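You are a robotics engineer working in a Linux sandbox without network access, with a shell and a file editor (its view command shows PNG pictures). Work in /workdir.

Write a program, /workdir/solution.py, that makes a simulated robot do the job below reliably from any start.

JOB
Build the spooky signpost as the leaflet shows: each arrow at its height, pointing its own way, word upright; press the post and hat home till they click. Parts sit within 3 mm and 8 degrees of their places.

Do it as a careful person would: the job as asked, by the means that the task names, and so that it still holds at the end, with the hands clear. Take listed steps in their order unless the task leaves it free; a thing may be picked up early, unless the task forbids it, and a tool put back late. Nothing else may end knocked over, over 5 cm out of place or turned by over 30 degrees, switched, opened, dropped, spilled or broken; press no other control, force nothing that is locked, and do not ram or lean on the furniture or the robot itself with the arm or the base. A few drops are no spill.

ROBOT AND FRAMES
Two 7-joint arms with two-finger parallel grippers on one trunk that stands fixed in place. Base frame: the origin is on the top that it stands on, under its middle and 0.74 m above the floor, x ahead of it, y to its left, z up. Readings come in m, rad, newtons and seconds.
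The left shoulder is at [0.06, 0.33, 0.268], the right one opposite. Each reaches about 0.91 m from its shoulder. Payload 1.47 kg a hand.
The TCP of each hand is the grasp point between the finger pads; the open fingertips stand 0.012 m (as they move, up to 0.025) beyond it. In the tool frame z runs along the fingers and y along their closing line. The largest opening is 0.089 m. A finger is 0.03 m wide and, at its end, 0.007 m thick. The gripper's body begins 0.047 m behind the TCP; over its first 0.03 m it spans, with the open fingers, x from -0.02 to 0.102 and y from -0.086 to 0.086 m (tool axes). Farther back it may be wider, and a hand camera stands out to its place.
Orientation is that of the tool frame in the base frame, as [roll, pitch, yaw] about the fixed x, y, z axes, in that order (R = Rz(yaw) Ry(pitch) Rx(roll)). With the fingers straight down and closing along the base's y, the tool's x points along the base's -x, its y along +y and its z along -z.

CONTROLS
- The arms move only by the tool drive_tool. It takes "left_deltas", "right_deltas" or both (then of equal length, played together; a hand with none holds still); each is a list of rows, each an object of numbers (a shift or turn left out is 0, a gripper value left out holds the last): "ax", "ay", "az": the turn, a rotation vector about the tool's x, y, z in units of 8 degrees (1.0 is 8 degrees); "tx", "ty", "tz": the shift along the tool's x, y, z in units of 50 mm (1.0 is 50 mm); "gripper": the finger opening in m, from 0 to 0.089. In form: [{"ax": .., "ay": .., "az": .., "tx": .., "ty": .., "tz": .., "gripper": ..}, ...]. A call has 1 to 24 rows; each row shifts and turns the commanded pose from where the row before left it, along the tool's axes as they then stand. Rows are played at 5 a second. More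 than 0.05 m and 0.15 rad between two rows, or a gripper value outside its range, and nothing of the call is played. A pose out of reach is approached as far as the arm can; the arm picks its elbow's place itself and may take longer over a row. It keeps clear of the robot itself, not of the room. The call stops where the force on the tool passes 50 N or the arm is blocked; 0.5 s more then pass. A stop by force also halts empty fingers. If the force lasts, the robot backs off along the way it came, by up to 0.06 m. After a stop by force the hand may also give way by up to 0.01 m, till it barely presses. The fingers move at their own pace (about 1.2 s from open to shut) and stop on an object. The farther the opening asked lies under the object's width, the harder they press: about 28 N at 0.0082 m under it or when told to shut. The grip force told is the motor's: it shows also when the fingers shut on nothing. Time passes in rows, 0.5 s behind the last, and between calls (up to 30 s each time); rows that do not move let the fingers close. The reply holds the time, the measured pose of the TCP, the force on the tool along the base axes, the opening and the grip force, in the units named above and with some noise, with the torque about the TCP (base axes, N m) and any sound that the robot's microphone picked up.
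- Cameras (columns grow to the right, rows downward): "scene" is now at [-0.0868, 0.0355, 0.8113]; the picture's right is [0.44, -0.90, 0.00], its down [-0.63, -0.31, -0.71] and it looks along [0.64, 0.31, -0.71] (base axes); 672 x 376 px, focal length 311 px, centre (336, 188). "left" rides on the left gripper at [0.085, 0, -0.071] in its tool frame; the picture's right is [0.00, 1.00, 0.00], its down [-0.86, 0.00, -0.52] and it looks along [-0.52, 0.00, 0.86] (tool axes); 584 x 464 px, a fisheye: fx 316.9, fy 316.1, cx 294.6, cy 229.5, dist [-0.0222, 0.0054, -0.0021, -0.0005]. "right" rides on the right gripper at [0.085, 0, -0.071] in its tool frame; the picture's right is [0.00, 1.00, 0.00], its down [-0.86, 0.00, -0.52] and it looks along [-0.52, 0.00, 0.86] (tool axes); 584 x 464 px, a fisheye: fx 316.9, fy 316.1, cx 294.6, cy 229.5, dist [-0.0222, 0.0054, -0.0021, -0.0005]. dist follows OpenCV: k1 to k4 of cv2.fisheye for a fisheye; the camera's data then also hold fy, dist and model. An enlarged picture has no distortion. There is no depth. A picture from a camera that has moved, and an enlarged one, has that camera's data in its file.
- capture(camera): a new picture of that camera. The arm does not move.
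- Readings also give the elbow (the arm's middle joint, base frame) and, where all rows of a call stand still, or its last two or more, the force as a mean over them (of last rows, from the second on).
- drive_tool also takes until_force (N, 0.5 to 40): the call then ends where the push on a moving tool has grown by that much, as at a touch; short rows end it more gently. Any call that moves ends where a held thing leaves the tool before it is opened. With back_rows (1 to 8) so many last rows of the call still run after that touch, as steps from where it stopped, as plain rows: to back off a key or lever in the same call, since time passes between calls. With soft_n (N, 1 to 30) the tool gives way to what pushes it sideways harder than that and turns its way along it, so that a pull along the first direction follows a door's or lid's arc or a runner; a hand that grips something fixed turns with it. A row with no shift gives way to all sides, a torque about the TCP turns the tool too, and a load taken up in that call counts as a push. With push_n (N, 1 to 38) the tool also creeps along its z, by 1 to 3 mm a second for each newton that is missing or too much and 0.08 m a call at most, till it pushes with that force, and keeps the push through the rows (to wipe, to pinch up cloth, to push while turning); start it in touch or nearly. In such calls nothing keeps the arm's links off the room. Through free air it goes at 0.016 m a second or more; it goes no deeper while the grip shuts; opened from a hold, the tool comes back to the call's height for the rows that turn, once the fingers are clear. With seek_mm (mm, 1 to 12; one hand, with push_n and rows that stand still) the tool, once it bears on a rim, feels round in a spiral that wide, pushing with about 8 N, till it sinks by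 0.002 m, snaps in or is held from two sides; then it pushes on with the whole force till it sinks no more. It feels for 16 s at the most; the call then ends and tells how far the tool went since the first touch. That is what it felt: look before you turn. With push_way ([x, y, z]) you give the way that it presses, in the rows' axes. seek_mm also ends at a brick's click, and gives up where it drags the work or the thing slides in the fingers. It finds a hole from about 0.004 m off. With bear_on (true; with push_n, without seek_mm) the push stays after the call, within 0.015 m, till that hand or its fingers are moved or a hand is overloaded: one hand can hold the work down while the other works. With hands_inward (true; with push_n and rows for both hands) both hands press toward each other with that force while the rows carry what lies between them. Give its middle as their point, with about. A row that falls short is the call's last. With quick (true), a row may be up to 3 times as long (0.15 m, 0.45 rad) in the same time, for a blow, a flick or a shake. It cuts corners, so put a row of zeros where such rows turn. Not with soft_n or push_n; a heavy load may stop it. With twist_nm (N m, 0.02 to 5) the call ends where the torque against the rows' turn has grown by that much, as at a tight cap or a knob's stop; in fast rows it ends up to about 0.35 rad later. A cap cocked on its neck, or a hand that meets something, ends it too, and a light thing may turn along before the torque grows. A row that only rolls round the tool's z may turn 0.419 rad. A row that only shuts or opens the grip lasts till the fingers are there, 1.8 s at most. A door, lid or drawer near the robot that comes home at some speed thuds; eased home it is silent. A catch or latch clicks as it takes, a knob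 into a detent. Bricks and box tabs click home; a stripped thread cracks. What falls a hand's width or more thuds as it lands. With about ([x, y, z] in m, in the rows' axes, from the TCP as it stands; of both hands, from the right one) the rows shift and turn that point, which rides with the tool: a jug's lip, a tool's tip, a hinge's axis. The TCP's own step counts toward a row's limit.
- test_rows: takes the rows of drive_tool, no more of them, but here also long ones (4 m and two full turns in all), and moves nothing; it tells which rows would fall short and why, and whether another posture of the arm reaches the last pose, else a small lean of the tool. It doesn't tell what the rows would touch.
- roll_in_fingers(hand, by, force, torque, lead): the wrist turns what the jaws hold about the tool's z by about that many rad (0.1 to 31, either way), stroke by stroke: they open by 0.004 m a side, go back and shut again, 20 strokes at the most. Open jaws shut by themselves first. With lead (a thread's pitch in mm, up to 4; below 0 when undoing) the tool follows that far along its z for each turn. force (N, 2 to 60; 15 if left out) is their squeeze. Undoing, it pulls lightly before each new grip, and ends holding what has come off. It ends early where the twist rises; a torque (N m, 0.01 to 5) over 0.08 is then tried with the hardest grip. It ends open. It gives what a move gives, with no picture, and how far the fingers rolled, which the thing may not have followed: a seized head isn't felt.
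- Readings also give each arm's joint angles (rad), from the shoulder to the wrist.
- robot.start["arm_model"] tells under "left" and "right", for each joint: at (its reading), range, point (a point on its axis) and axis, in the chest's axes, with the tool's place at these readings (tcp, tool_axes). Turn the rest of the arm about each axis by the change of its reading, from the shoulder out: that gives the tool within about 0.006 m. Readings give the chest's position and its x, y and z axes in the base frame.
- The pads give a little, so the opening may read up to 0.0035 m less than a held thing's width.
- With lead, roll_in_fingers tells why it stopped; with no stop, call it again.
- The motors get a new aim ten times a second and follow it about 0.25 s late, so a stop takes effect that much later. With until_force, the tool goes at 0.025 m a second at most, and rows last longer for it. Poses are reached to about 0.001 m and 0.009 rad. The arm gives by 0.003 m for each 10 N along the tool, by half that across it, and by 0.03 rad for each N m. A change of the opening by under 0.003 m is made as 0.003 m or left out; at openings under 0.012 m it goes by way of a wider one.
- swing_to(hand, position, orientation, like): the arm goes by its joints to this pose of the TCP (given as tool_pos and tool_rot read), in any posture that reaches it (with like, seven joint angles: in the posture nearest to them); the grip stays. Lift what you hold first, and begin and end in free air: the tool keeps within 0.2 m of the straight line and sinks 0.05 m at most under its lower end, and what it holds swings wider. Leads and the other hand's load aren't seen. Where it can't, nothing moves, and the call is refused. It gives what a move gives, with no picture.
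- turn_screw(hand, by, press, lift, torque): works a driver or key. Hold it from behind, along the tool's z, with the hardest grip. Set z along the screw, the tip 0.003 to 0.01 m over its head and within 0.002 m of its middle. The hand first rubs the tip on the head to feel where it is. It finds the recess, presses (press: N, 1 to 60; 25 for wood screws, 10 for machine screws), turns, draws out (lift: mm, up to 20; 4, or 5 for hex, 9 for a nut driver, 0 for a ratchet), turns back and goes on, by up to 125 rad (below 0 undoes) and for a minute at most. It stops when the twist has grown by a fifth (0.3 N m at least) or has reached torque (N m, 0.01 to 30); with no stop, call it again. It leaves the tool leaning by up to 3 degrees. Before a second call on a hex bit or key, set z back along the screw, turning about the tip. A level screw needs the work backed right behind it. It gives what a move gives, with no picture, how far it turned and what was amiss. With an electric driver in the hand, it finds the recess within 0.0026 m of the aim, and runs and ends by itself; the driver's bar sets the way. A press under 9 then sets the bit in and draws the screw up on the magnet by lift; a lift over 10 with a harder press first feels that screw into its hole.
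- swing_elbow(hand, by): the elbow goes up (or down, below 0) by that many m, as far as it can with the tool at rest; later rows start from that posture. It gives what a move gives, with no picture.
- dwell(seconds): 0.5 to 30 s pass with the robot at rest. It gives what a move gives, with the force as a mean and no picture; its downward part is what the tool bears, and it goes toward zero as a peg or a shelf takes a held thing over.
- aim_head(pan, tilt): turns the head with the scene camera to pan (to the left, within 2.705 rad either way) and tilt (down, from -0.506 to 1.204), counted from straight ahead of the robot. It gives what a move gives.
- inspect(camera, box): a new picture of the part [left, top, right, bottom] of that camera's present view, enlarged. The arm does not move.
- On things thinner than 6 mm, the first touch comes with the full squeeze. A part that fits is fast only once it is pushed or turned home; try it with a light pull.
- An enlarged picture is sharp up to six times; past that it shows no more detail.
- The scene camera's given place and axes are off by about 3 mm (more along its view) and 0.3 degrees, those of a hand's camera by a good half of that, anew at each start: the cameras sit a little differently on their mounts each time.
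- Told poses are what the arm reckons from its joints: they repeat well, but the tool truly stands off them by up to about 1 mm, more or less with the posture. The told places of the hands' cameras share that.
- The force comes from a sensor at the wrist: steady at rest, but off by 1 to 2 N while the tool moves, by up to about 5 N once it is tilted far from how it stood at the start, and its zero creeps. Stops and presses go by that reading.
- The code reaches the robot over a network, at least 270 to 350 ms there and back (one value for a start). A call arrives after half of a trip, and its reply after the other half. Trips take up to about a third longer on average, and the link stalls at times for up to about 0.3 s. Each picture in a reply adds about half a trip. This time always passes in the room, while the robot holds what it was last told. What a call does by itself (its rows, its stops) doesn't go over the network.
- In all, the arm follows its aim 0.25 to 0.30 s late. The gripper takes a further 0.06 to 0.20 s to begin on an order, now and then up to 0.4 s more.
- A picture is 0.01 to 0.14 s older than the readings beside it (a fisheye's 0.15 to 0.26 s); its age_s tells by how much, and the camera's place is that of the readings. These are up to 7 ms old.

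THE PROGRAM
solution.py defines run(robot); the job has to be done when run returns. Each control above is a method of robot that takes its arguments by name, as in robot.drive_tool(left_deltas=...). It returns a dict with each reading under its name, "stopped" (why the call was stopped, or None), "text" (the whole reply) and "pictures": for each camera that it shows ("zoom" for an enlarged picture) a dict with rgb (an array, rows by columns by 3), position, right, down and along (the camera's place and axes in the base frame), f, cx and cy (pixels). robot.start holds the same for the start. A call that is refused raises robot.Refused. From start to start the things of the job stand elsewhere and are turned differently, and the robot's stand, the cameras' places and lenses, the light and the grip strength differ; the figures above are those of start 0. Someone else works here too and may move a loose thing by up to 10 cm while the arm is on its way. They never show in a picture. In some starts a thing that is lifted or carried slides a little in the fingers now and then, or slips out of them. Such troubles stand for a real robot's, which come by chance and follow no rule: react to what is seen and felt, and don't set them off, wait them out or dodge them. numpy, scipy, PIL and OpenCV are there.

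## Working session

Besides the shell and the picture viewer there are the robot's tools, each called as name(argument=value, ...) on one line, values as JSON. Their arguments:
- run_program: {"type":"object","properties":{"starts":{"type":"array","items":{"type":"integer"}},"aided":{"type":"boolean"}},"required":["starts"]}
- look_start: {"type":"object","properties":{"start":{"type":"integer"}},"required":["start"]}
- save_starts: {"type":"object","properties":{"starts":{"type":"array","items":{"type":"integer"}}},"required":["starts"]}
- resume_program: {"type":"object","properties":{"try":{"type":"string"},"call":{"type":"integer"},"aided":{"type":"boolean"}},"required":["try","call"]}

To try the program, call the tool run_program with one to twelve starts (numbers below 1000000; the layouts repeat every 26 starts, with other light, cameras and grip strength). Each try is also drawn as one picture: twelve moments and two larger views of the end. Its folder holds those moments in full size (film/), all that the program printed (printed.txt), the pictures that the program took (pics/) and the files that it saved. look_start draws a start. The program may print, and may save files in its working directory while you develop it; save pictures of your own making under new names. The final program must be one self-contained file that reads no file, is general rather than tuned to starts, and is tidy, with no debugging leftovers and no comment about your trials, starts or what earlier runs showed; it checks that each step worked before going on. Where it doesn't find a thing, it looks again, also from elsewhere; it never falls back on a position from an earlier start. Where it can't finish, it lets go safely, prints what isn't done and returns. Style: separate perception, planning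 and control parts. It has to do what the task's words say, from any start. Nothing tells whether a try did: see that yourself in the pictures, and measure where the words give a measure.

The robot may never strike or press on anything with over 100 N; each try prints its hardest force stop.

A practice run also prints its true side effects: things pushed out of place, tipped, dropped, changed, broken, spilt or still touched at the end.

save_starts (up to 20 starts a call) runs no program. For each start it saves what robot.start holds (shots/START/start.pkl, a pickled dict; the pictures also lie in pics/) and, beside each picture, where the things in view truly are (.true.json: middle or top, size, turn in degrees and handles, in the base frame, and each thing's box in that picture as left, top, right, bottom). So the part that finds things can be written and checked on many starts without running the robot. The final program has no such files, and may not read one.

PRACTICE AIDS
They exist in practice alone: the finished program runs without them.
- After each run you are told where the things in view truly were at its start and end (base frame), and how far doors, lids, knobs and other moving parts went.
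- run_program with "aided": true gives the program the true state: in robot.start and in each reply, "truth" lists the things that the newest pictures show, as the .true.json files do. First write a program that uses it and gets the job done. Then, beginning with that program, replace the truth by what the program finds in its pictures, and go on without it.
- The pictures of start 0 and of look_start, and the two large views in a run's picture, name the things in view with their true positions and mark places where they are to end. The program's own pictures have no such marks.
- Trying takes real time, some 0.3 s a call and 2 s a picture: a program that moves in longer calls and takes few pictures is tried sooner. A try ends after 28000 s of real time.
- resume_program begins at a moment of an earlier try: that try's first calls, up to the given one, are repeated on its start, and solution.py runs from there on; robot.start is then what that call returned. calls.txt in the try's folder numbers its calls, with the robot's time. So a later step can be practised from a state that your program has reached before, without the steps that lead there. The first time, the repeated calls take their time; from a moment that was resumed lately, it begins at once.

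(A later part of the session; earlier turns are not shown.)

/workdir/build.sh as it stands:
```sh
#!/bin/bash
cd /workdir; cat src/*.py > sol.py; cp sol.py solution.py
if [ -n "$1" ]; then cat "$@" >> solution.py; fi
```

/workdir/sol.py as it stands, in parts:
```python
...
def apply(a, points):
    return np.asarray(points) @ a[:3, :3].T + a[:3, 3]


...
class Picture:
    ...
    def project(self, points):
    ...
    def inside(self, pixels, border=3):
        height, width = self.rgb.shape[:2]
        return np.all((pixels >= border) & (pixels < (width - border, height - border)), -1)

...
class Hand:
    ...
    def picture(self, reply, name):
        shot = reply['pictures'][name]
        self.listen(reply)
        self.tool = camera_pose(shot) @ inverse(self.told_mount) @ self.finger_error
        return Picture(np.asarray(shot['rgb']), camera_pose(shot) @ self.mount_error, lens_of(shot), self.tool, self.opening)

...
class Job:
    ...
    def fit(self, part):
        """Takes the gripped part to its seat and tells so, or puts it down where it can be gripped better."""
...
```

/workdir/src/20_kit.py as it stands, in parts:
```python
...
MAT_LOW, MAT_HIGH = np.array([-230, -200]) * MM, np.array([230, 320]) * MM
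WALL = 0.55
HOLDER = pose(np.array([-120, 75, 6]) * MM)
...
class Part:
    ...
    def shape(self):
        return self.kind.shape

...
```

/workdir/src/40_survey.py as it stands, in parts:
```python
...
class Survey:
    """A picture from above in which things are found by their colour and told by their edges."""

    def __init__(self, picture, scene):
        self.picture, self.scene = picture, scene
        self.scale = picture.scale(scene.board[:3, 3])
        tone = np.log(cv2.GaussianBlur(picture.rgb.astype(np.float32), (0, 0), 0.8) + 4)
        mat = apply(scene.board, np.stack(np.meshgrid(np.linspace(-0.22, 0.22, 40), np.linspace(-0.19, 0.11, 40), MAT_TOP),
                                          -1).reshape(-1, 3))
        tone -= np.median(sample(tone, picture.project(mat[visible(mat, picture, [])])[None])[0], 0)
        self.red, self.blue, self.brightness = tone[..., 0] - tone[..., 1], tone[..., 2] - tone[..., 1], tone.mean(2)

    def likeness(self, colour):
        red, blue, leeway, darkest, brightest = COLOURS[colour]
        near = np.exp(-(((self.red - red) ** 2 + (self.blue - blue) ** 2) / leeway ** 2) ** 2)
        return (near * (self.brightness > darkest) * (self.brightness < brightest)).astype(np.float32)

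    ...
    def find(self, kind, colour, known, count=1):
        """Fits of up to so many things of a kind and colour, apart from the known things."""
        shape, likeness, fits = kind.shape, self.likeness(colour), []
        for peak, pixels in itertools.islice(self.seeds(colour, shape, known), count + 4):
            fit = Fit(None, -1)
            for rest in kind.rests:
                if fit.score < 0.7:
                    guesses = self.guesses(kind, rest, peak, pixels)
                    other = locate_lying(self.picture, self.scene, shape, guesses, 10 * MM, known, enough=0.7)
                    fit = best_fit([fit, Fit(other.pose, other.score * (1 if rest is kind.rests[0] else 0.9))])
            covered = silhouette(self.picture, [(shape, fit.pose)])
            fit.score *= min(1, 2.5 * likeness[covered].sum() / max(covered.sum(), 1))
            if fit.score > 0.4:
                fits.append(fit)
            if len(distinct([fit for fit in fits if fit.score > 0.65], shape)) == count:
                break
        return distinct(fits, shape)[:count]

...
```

View /workdir/v/a.png

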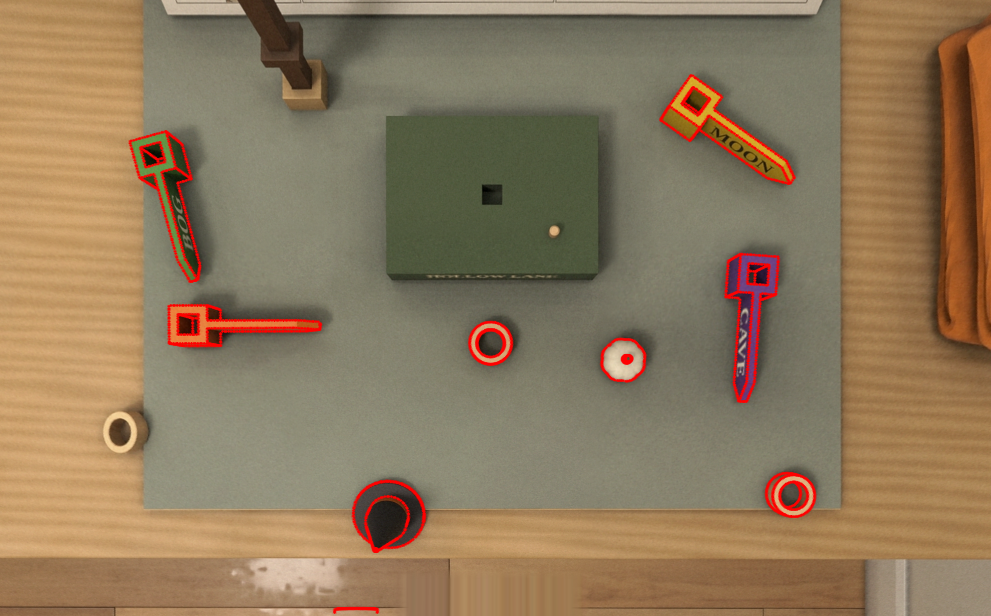

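```bash
cd /workdir && python - <<'E'
def sub(f,a,b,n=1):
    s=open(f).read(); assert s.count(a)>=1,(f,a); open(f,'w').write(s.replace(a,b) if n==0 else s.replace(a,b,n))
F='src/40_survey.py'
sub('src/20_kit.py',"WALL = 0.55","TABLE_FRONT, WALL = -0.245, 0.55")
sub(F,'''        self.red, self.blue, self.brightness =''','''        front = picture.project(apply(scene.board, Y * TABLE_FRONT))[1]
        self.on_table = np.arange(len(tone))[:, None] < front
        self.red, self.blue, self.brightness =''')
sub(F,"(self.brightness < brightest)).astype","(self.brightness < brightest) * self.on_table).astype")
sub(F,"count + 4):","count + 5):")
sub(F,'''            fit.score *= min(1, 2.5 * likeness[covered].sum() / max(covered.sum(), 1))
''','''            fit.score *= min(1, 2.5 * likeness[covered].sum() / max(covered.sum(), 1))
            fit.score *= self.picture.inside(self.picture.project(apply(fit.pose, shape.cloud))).mean()
''')
sub(F,'''    """A picture from above in which things are found by their colour and told by their edges."""''','''    """A picture from above, squared with the board, in which things are found by colour and told by their edges."""''')
E
./build.sh dev_log.py; (python t_survey.py 26 27 28 29 42 43 > /tmp/a.txt 2>&1 & python t_survey.py 30 31 32 33 48 50 > /tmp/b.txt 2>&1; wait); cat /tmp/a.txt /tmp/b.txt | cut -c1-260 | grep -v board | sed 's/.*whi/whi/'
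```

```text
whi 0.76 e2.1 t0/0 tan 0.87 e1.3 t1/0 tan 0.83 e2.1 t1/0 tan 0.83 e3.8 t21/21 | 7.6 0.1 0.2 3.0
whi 0.61 e1.3 t0/0 tan 0.90 e5.3 t19/20 tan 0.88 e1.6 t0/0 tan 0.88 e3.2 t25/26 | 5.3 0.1 0.2 32.9
whi 0.62 e4.9 t2/0 tan 0.88 e2.1 t0/0 tan 0.88 e1.9 t1/0 tan 0.86 e2.0 t1/0 | 5.0 0.2 0.2 29.7
whi 0.68 e3.8 t2/0 tan 0.91 e1.5 t1/0 tan 0.83 e1.3 t0/0 tan 0.76 e1.3 t0/0 | 3.3 0.2 0.2 5.2
whi 0.86 e1.5 t1/0 tan 0.99 e1.7 t2/0 tan 0.83 e2.1 t0/0 tan 0.79 e2.3 t15/16 | 3.0 0.1 0.2 2.5
whi 0.83 e1.3 t0/0 tan 0.92 e0.7 t1/0 tan 0.82 e1.0 t1/0 tan 0.73 e1.1 t0/0 | 3.1 0.1 0.2 2.0
whi 0.68 e2.2 t0/0 tan 0.92 e0.9 t0/0 tan 0.92 e1.8 t2/0 tan 0.86 e4.9 t18/19 | 6.6 0.4 0.4 10.3
whi 0.84 e2.1 t1/0 tan 0.91 e4.0 t20/21 tan 0.87 e2.5 t1/0 tan 0.82 e3.9 t18/19 | 5.7 0.2 0.2 6.9
whi 0.66 e1.0 t0/0 tan 0.85 e0.8 t1/0 tan 0.82 e0.2 t0/0 tan 0.74 e0.8 t0/0 | 5.9 0.3 0.2 6.6
whi 0.79 e2.8 t0/0 tan 0.77 e4.5 t16/16 tan 0.76 e1.6 t1/0 tan 0.72 e4.7 t7/15 | 6.6 0.2 0.2 6.2
whi 0.81 e2.3 t0/0 tan 0.91 e2.0 t1/0 tan 0.79 e1.9 t1/0 tan 0.79 e1.7 t1/0 | 5.4 0.2 0.3 9.1
whi 0.75 e1.5 t0/0 tan 0.97 e1.7 t2/0 tan 0.89 e2.4 t1/0 tan 0.75 e2.2 t1/0 | 6.3 0.2 0.3 4.2
```

```bash
cd /workdir && (timeout 560 python t_plan.py 0 1 2 3 4 5 6 7 8 9 10 11 12 > /tmp/a.txt 2>&1 & timeout 560 python t_plan.py 13 14 15 16 17 18 19 20 21 22 23 24 25 > /tmp/b.txt 2>&1; wait); cat /tmp/a.txt /tmp/b.txt | python -c "
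import sys,re
for l in sys.stdin:
    print(l.split()[0],' '.join(m for m in re.findall(r'\w+\[[^\]]*\]\d+s|\w+ \w+ FAIL\d+s',l) if m[:3] in('gre','pur','ora','yel') or 'LAY' in m or 'FAIL' in m or 'LEAN' in m))"
```

```text
0 gre[w5 x46 t0 g1.3 s15]3s pur[w24 x0 t0 g0.4 s30]0s ora[w24 x0 t0 g0.4 s0]0s yel[w24 x0 t0 g0.4 s0]0s
1 gre[w24 x0 t0 g0.4 s60]0s pur[w5 x58 t0 g1.5 s0]0s ora[w24 x0 t0 g0.4 s0]0s yel[w24 x0 t10 g0.8 s0]1s
2 gre[w24 x0 t8 g0.8 s55]0s pur[w24 x0 t0 g0.4 s30]0s ora[w24 x-0 t-10 g0.8 s0]1s yel[w24 x0 t0 g0.4 s0]0s
3 gre[w5 x46 t0 g1.3 s15]0s pur[w24 x0 t0 g0.4 s30]0s ora[w24 x0 t-8 g0.4 s0]0s yel[w24 x0 t0 g0.4 s0]0s
4 gre[w5 x46 t15 g1.3 s15]0s pur[w24 x0 t0 g0.4 s30]0s ora[w24 x0 t0 g0.4 s0]0s yel[w24 x0 t0 g0.4 s0]0s
5 gre[w5 x46 t0 g1.3 s15]0s pur[w5 x46 t0 g1.3 s0]0s ora[w24 x0 t0 g0.4 s0]0s yel[w24 x1 t-20 g1.1 s0]2s
6 gre[w5 x46 t0 g1.3 s15]0s pur[w5 x46 t0 g1.3 s0]0s ora[w24 x0 t0 g0.4 s0]0s yel[w24 x0 t0 g0.4 s0]0s
7 gre[w5 x46 t0 g1.3 s15]0s pur[w5 x46 t0 g1.3 s0]0s ora[w24 x0 t0 g0.4 s0]0s yel[w24 x0 t0 g0.4 s0]0s
8 gre[w5 x46 t0 g1.3 s15]1s pur[w24 x0 t0 g0.4 s30]0s ora[w24 x0 t0 g0.4 s0]0s yel[w24 x0 t0 g0.4 s0]0s
9 gre[w5 x46 t0 g1.3 s15]0s pur[w24 x0 t0 g0.4 s30]0s ora[w5 x45 t-19 g2.3 s0]3s yel[w5 x34 t0 g1.2 s0]1s
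10 gre[w5 x46 t0 g1.3 s15]0s pur[w24 x0 t0 g0.4 s30]0s ora[w24 x0 t0 g0.4 s0]0s yel[w24 x0 t0 g0.4 s0]0s
11 gre[w5 x46 t0 g1.3 s15]0s pur[w5 x46 t0 g1.3 s0]0s ora[w24 x0 t0 g0.4 s0]0s yel[w24 x1 t-20 g1.1 s0]2s
12 gre[w24 x0 t0 g0.4 s60]0s pur[w5 x46 t0 g1.3 s0]0s ora[w24 x0 t0 g0.4 s0]0s yel[w24 x0 t0 g0.4 s0]0s
13 gre[w5 x46 t0 g1.3 s15]3s pur[w5 x46 t0 g1.3 s0]0s ora[w24 x0 t0 g0.4 s0]0s yel[w24 x1 t-20 g1.1 s0]2s
14 gre[w5 x46 t0 g1.3 s15]0s pur[w24 x0 t0 g0.4 s30]0s ora[w24 x0 t0 g0.4 s0]0s yel[w24 x0 t0 g0.4 s0]0s
15 gre[w5 x46 t0 g1.3 s15]1s pur[w5 x46 t0 g1.3 s0]0s ora[w24 x0 t0 g0.4 s0]0s yel[w24 x0 t0 g0.4 s0]0s
16 gre[w5 x46 t0 g1.3 s15]0s pur[w24 x0 t0 g0.4 s30]0s ora[w24 x0 t0 g0.4 s0]0s yel[w24 x0 t-10 g0.8 s0]0s
17 gre[w5 x46 t0 g1.3 s15]0s pur[w5 x53 t30 g2.2 s0]0s ora[w24 x0 t0 g0.4 s0]0s yel[w24 x0 t0 g0.4 s0]0s
18 gre[w5 x46 t0 g1.3 s15]0s pur[w5 x46 t0 g1.3 s0]0s ora[w24 x0 t0 g0.4 s0]0s yel[w24 x0 t10 g0.8 s0]0s
19 gre[w5 x34 t10 g1.6 s5]0s pur[w5 x46 t0 g1.3 s0]1s ora[w24 x0 t0 g0.4 s0]0s yel[w24 x0 t0 g0.4 s0]0s
20 gre[w5 x46 t0 g1.3 s15]0s pur[w5 x46 t0 g1.3 s0]2s ora[w24 x0 t-8 g0.4 s0]0s yel[w5 x46 t0 g1.3 s0]1s
21 gre[w5 x46 t0 g1.3 s15]1s pur[w24 x0 t0 g0.4 s30]0s ora[w24 x0 t0 g0.4 s0]0s yel[w24 x0 t0 g0.4 s0]0s
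22 gre[w5 x46 t0 g0.9 s20]0s pur[w24 x1 t14 LEAN10 g1.2 s20]1s ora[w24 x0 t8 g0.4 s0]0s yel[w24 x0 t10 g0.8 s0]0s
23 gre[w5 x46 t0 g1.3 s15]0s pur[w5 x46 t0 g1.3 s0]0s ora[w24 x0 t0 g0.4 s0]0s yel[w24 x0 t0 g0.4 s0]0s
24 gre[w5 x46 t0 g1.3 s15]0s pur[w24 x-0 t-10 g0.8 s25]0s ora[w24 x0 t0 g0.4 s0]0s yel[w24 x2 t-30 g1.2 s0]3s
25 gre[w5 x58 t-8 g1.9 s15]0s pur[w24 x0 t0 g0.4 s30]0s ora[w24 x0 t0 g0.4 s0]0s yel[w24 x10 t-10 g1.8 s0]2s
```

```bash
cd /workdir && sed -i 's/if fit.score > 0.65\], shape/if fit.score > 0.58], shape/' src/40_survey.py && ./build.sh dev_log.py && python -c "import sol" && cat > lg.sh <<'E'
#!/bin/bash
# brief log: lg.sh RUN START [from-part]
grep -v "picture #\|give_way\|plan_deliv\|  locate in\|^.* route \| find [^m]\|fit True\|grasp None\|drive 1 {} pos.*w [0-9.]*  $" /workdir/runs/$(printf %03d $1)_start$2/log.txt | sed -n "/${3:-.}/,\$p" | cut -c1-${W:-150}
E
chmod +x lg.sh
```

```text
(no output)
```

run_program(starts=[53,54,56,57,58,59], aided=true)

```text
start 53: the program ran to its end; ended at 890 s after 560 calls; force stops 0; side effects: none; picture: runs/020_start53/film.png
truly, at the start (base frame, m): signpost base middle [0.502, 0.346, 0.021], turned 44.0 degrees; ghost pumpkin middle [0.434, 0.412, 0.019], turned 42.0 degrees; arrow sign middle [0.361, 0.248, 0.016], turned -29.0 degrees; spacer ring middle [0.326, 0.19, 0.009], turned 171.0 degrees; arrow sign middle [0.761, 0.361, 0.016], turned -18.0 degrees; spacer ring middle [0.445, 0.044, 0.005], turned -141.0 degrees; arrow sign middle [0.445, 0.18, 0.016], turned 44.0 degrees; spacer ring middle [0.694, 0.251, 0.01], turned 70.0 degrees; arrow sign middle [0.604, 0.473, 0.016], turned -80.0 degrees; square post middle [0.363, 0.317, 0.095], turned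 44.0 degrees; witch hat middle [0.481, 0.137, 0.032], turned 110.0 degrees; spooky signpost leaflet middle [0.35, 0.504, 0.139], turned 44.0 degrees; spooky signpost kit board middle [0.46, 0.389, 0.011], turned 44.0 degrees
truly, at the end (base frame, m): signpost base middle [0.501, 0.345, 0.021], turned 44.0 degrees; ghost pumpkin middle [0.545, 0.355, 0.041], turned -46.0 degrees; arrow sign middle [0.477, 0.322, 0.082], turned -136.0 degrees; spacer ring middle [0.501, 0.345, 0.127], turned -169.0 degrees; arrow sign middle [0.525, 0.321, 0.112], turned -46.0 degrees; spacer ring middle [0.501, 0.345, 0.157], turned 22.0 degrees; arrow sign middle [0.525, 0.369, 0.142], turned 44.0 degrees; spacer ring middle [0.502, 0.346, 0.097], turned -8.0 degrees; arrow sign middle [0.477, 0.37, 0.171], turned 134.0 degrees; square post middle [0.501, 0.345, 0.103], turned 44.0 degrees; witch hat middle [0.501, 0.345, 0.209], turned -27.0 degrees; spooky signpost kit board middle [0.46, 0.389, 0.011], turned 44.0 degrees; spooky signpost leaflet middle [0.35, 0.503, 0.139], turned 44.0 degrees
The signpost is built.

start 54: the program ran to its end; ended at 839 s after 535 calls; force stops 0; side effects: none; picture: runs/020_start54/film.png
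truly, at the start (base frame, m): signpost base middle [0.565, 0.41, 0.021], turned 50.0 degrees; ghost pumpkin middle [0.618, 0.56, 0.019], turned -44.0 degrees; arrow sign middle [0.43, 0.212, 0.014], turned -23.0 degrees; spacer ring middle [0.52, 0.166, 0.011], turned 174.0 degrees; arrow sign middle [0.732, 0.426, 0.016], turned 15.0 degrees; spacer ring middle [0.596, 0.513, 0.011], turned -159.0 degrees; arrow sign middle [0.488, 0.295, 0.016], turned 140.0 degrees; spacer ring middle [0.401, 0.336, 0.011], turned -162.0 degrees; arrow sign middle [0.683, 0.546, 0.016], turned 23.0 degrees; square post middle [0.43, 0.367, 0.095], turned 50.0 degrees; witch hat middle [0.795, 0.376, 0.032], turned -30.0 degrees; spooky signpost leaflet middle [0.398, 0.552, 0.139], turned 50.0 degrees; spooky signpost kit board middle [0.519, 0.449, 0.011], turned 50.0 degrees
truly, at the end (base frame, m): signpost base middle [0.565, 0.409, 0.021], turned 50.0 degrees; ghost pumpkin middle [0.607, 0.422, 0.041], turned -86.0 degrees; arrow sign middle [0.543, 0.383, 0.082], turned -130.0 degrees; spacer ring middle [0.565, 0.409, 0.157], turned 31.0 degrees; arrow sign middle [0.59, 0.387, 0.112], turned -40.0 degrees; spacer ring middle [0.565, 0.409, 0.097], turned 41.0 degrees; arrow sign middle [0.587, 0.435, 0.142], turned 50.0 degrees; spacer ring middle [0.564, 0.409, 0.127], turned -48.0 degrees; arrow sign middle [0.539, 0.431, 0.171], turned 140.0 degrees; square post middle [0.565, 0.409, 0.103], turned 50.0 degrees; witch hat middle [0.565, 0.409, 0.209], turned -145.0 degrees; spooky signpost kit board middle [0.519, 0.449, 0.011], turned 50.0 degrees; spooky signpost leaflet middle [0.398, 0.552, 0.139], turned 50.0 degrees
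The signpost is built.

start 56: the program ran to its end; ended at 984 s after 610 calls; force stops 0; side effects: none; picture: runs/020_start56/film.png
truly, at the start (base frame, m): signpost base middle [0.527, 0.432, 0.021], turned 43.0 degrees; ghost pumpkin middle [0.757, 0.433, 0.019], turned 170.0 degrees; arrow sign middle [0.4, 0.248, 0.018], turned 19.0 degrees; spacer ring middle [0.721, 0.332, 0.009], turned 151.0 degrees; arrow sign middle [0.684, 0.375, 0.016], turned -122.0 degrees; spacer ring middle [0.46, 0.341, 0.011], turned -155.0 degrees; arrow sign middle [0.503, 0.223, 0.016], turned -33.0 degrees; spacer ring middle [0.463, 0.486, 0.011], turned -26.0 degrees; arrow sign middle [0.652, 0.54, 0.016], turned -134.0 degrees; square post middle [0.388, 0.405, 0.095], turned 43.0 degrees; witch hat middle [0.594, 0.309, 0.032], turned 165.0 degrees; spooky signpost leaflet middle [0.378, 0.592, 0.139], turned 43.0 degrees; spooky signpost kit board middle [0.486, 0.476, 0.011], turned 43.0 degrees
truly, at the end (base frame, m): signpost base middle [0.527, 0.433, 0.021], turned 43.0 degrees; ghost pumpkin middle [0.571, 0.441, 0.041], turned -48.0 degrees; arrow sign middle [0.502, 0.41, 0.082], turned -138.0 degrees; spacer ring middle [0.527, 0.433, 0.157], turned 153.0 degrees; arrow sign middle [0.55, 0.408, 0.112], turned -47.0 degrees; spacer ring middle [0.527, 0.433, 0.127], turned -137.0 degrees; arrow sign middle [0.551, 0.456, 0.141], turned 43.0 degrees; spacer ring middle [0.527, 0.432, 0.097], turned 6.0 degrees; arrow sign middle [0.504, 0.457, 0.171], turned 133.0 degrees; square post middle [0.527, 0.433, 0.103], turned 43.0 degrees; witch hat middle [0.527, 0.433, 0.209], turned -121.0 degrees; spooky signpost kit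 board middle [0.486, 0.476, 0.011], turned 43.0 degrees; spooky signpost leaflet middle [0.378, 0.592, 0.139], turned 43.0 degrees
The signpost is built.

start 57: the program ran to its end; ended at 1152 s after 697 calls; force stops 0; side effects: none; picture: runs/020_start57/film.png
truly, at the start (base frame, m): signpost base middle [0.536, 0.421, 0.021], turned 44.0 degrees; ghost pumpkin middle [0.663, 0.438, 0.019], turned 50.0 degrees; arrow sign middle [0.429, 0.276, 0.016], turned 64.0 degrees; spacer ring middle [0.502, 0.182, 0.011], turned 174.0 degrees; arrow sign middle [0.734, 0.483, 0.016], turned -50.0 degrees; spacer ring middle [0.689, 0.281, 0.009], turned -115.0 degrees; arrow sign middle [0.557, 0.166, 0.016], turned 39.0 degrees; spacer ring middle [0.809, 0.401, 0.009], turned -123.0 degrees; arrow sign middle [0.647, 0.521, 0.016], turned 44.0 degrees; square post middle [0.398, 0.391, 0.095], turned 44.0 degrees; witch hat middle [0.668, 0.362, 0.032], turned 61.0 degrees; spooky signpost leaflet middle [0.384, 0.578, 0.139], turned 44.0 degrees; spooky signpost kit board middle [0.495, 0.464, 0.011], turned 44.0 degrees
truly, at the end (base frame, m): signpost base middle [0.529, 0.428, 0.021], turned 48.0 degrees; ghost pumpkin middle [0.572, 0.441, 0.041], turned -41.0 degrees; arrow sign middle [0.507, 0.403, 0.082], turned -132.0 degrees; spacer ring middle [0.529, 0.428, 0.127], turned -152.0 degrees; arrow sign middle [0.554, 0.406, 0.112], turned -42.0 degrees; spacer ring middle [0.529, 0.429, 0.097], turned 85.0 degrees; arrow sign middle [0.552, 0.454, 0.142], turned 48.0 degrees; spacer ring middle [0.53, 0.428, 0.157], turned 25.0 degrees; arrow sign middle [0.504, 0.451, 0.171], turned 138.0 degrees; square post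 middle [0.529, 0.428, 0.103], turned 48.0 degrees; witch hat middle [0.529, 0.428, 0.209], turned 167.0 degrees; spooky signpost leaflet middle [0.385, 0.578, 0.139], turned 44.0 degrees; spooky signpost kit board middle [0.495, 0.464, 0.011], turned 44.0 degrees; folded orange t-shirt middle [0.832, 0.684, 0.031], turned 46.0 degrees; folded orange t-shirt middle [0.823, 0.688, 0.01], turned 44.0 degrees; orange t-shirt middle [0.625, 0.879, 0.028], its own corners (two of the hem, then the upper outer ends) [[0.656, 0.822, 0.002], [0.698, 0.904, 0.002], [0.696, 0.944, 0.001], [0.598, 0.79, 0.001]], the middle of its top edge [0.569, 0.965, 0.002], 20% lying open
The pumpkin: the fingers did not get hold of it.
The signpost is built.

start 58: the program ran to its end; ended at 879 s after 543 calls; force stops 0; side effects: none; picture: runs/020_start58/film.png
truly, at the start (base frame, m): signpost base middle [0.547, 0.435, 0.021], turned 45.0 degrees; ghost pumpkin middle [0.595, 0.549, 0.019], turned -75.0 degrees; arrow sign middle [0.444, 0.317, 0.016], turned 45.0 degrees; spacer ring middle [0.519, 0.144, 0.011], turned -150.0 degrees; arrow sign middle [0.745, 0.463, 0.016], turned 151.0 degrees; spacer ring middle [0.518, 0.256, 0.011], turned -176.0 degrees; arrow sign middle [0.479, 0.287, 0.016], turned 45.0 degrees; spacer ring middle [0.657, 0.431, 0.011], turned 139.0 degrees; arrow sign middle [0.657, 0.514, 0.016], turned -150.0 degrees; square post middle [0.409, 0.403, 0.095], turned 45.0 degrees; witch hat middle [0.633, 0.354, 0.032], turned 129.0 degrees; spooky signpost leaflet middle [0.391, 0.589, 0.139], turned 45.0 degrees; spooky signpost kit board middle [0.504, 0.477, 0.011], turned 45.0 degrees
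truly, at the end (base frame, m): signpost base middle [0.548, 0.436, 0.021], turned 45.0 degrees; ghost pumpkin middle [0.591, 0.446, 0.041], turned -135.0 degrees; arrow sign middle [0.523, 0.413, 0.082], turned -135.0 degrees; spacer ring middle [0.547, 0.436, 0.157], turned 6.0 degrees; arrow sign middle [0.571, 0.412, 0.112], turned -45.0 degrees; spacer ring middle [0.548, 0.436, 0.127], turned 51.0 degrees; arrow sign middle [0.571, 0.46, 0.142], turned 45.0 degrees; spacer ring middle [0.547, 0.436, 0.097], turned 82.0 degrees; arrow sign middle [0.523, 0.46, 0.171], turned 135.0 degrees; square post middle [0.548, 0.436, 0.103], turned 45.0 degrees; witch hat middle [0.548, 0.436, 0.209], turned 173.0 degrees; spooky signpost leaflet middle [0.392, 0.589, 0.139], turned 45.0 degrees; spooky signpost kit board middle [0.504, 0.477, 0.011], turned 45.0 degrees; orange t-shirt middle [0.624, 0.879, 0.028], its own corners (two of the hem, then the upper outer ends) [[0.656, 0.822, 0.002], [0.698, 0.904, 0.002], [0.695, 0.944, 0.001], [0.597, 0.79, 0.001]], the middle of its top edge [0.569, 0.965, 0.002], 20% lying open; folded orange t-shirt middle [0.832, 0.684, 0.031], turned 46.0 degrees; folded orange t-shirt middle [0.822, 0.688, 0.01], turned 44.0 degrees
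The signpost is built.

start 59: the program ran to its end; ended at 934 s after 574 calls; force stops 0; side effects: none; picture: runs/020_start59/film.png
truly, at the start (base frame, m): signpost base middle [0.527, 0.44, 0.021], turned 42.0 degrees; ghost pumpkin middle [0.328, 0.338, 0.019], turned -77.0 degrees; arrow sign middle [0.418, 0.329, 0.016], turned 42.0 degrees; spacer ring middle [0.543, 0.271, 0.011], turned 153.0 degrees; arrow sign middle [0.744, 0.387, 0.016], turned -74.0 degrees; spacer ring middle [0.389, 0.238, 0.009], turned -101.0 degrees; arrow sign middle [0.48, 0.205, 0.016], turned 162.0 degrees; spacer ring middle [0.69, 0.305, 0.008], turned -107.0 degrees; arrow sign middle [0.675, 0.58, 0.016], turned 141.0 degrees; square post middle [0.388, 0.416, 0.095], turned 42.0 degrees; witch hat middle [0.623, 0.292, 0.032], turned -50.0 degrees; spooky signpost leaflet middle [0.381, 0.603, 0.139], turned 42.0 degrees; spooky signpost kit board middle [0.487, 0.485, 0.011], turned 42.0 degrees
truly, at the end (base frame, m): signpost base middle [0.527, 0.442, 0.021], turned 42.0 degrees; ghost pumpkin middle [0.571, 0.45, 0.041], turned -137.0 degrees; arrow sign middle [0.501, 0.42, 0.082], turned -140.0 degrees; spacer ring middle [0.526, 0.442, 0.097], turned -102.0 degrees; arrow sign middle [0.549, 0.417, 0.112], turned -48.0 degrees; spacer ring middle [0.527, 0.442, 0.157], turned 96.0 degrees; arrow sign middle [0.552, 0.464, 0.142], turned 42.0 degrees; spacer ring middle [0.527, 0.442, 0.127], turned 59.0 degrees; arrow sign middle [0.504, 0.467, 0.171], turned 132.0 degrees; square post middle [0.527, 0.442, 0.103], turned -138.0 degrees; witch hat middle [0.527, 0.442, 0.209], turned 173.0 degrees; spooky signpost kit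 board middle [0.487, 0.485, 0.011], turned 42.0 degrees; spooky signpost leaflet middle [0.381, 0.603, 0.139], turned 42.0 degrees
The signpost is built.
```

```bash
cd /workdir && wc -l src/*.py && cat build.sh lg.sh
```

```text
  199 src/10_head.py
  239 src/20_kit.py
  233 src/30_camera.py
  278 src/40_survey.py
  219 src/50_space.py
  255 src/60_grips.py
  181 src/70_control.py
  359 src/80_job.py
 1963 total
#!/bin/bash
cd /workdir; cat src/*.py > sol.py; cp sol.py solution.py
if [ -n "$1" ]; then cat "$@" >> solution.py; fi
#!/bin/bash
# brief log: lg.sh RUN START [from-part]
grep -v "picture #\|give_way\|plan_deliv\|  locate in\|^.* route \| find [^m]\|fit True\|grasp None\|drive 1 {} pos.*w [0-9.]*  $" /workdir/runs/$(printf %03d $1)_start$2/log.txt | sed -n "/${3:-.}/,\$p" | cut -c1-${W:-150}
```

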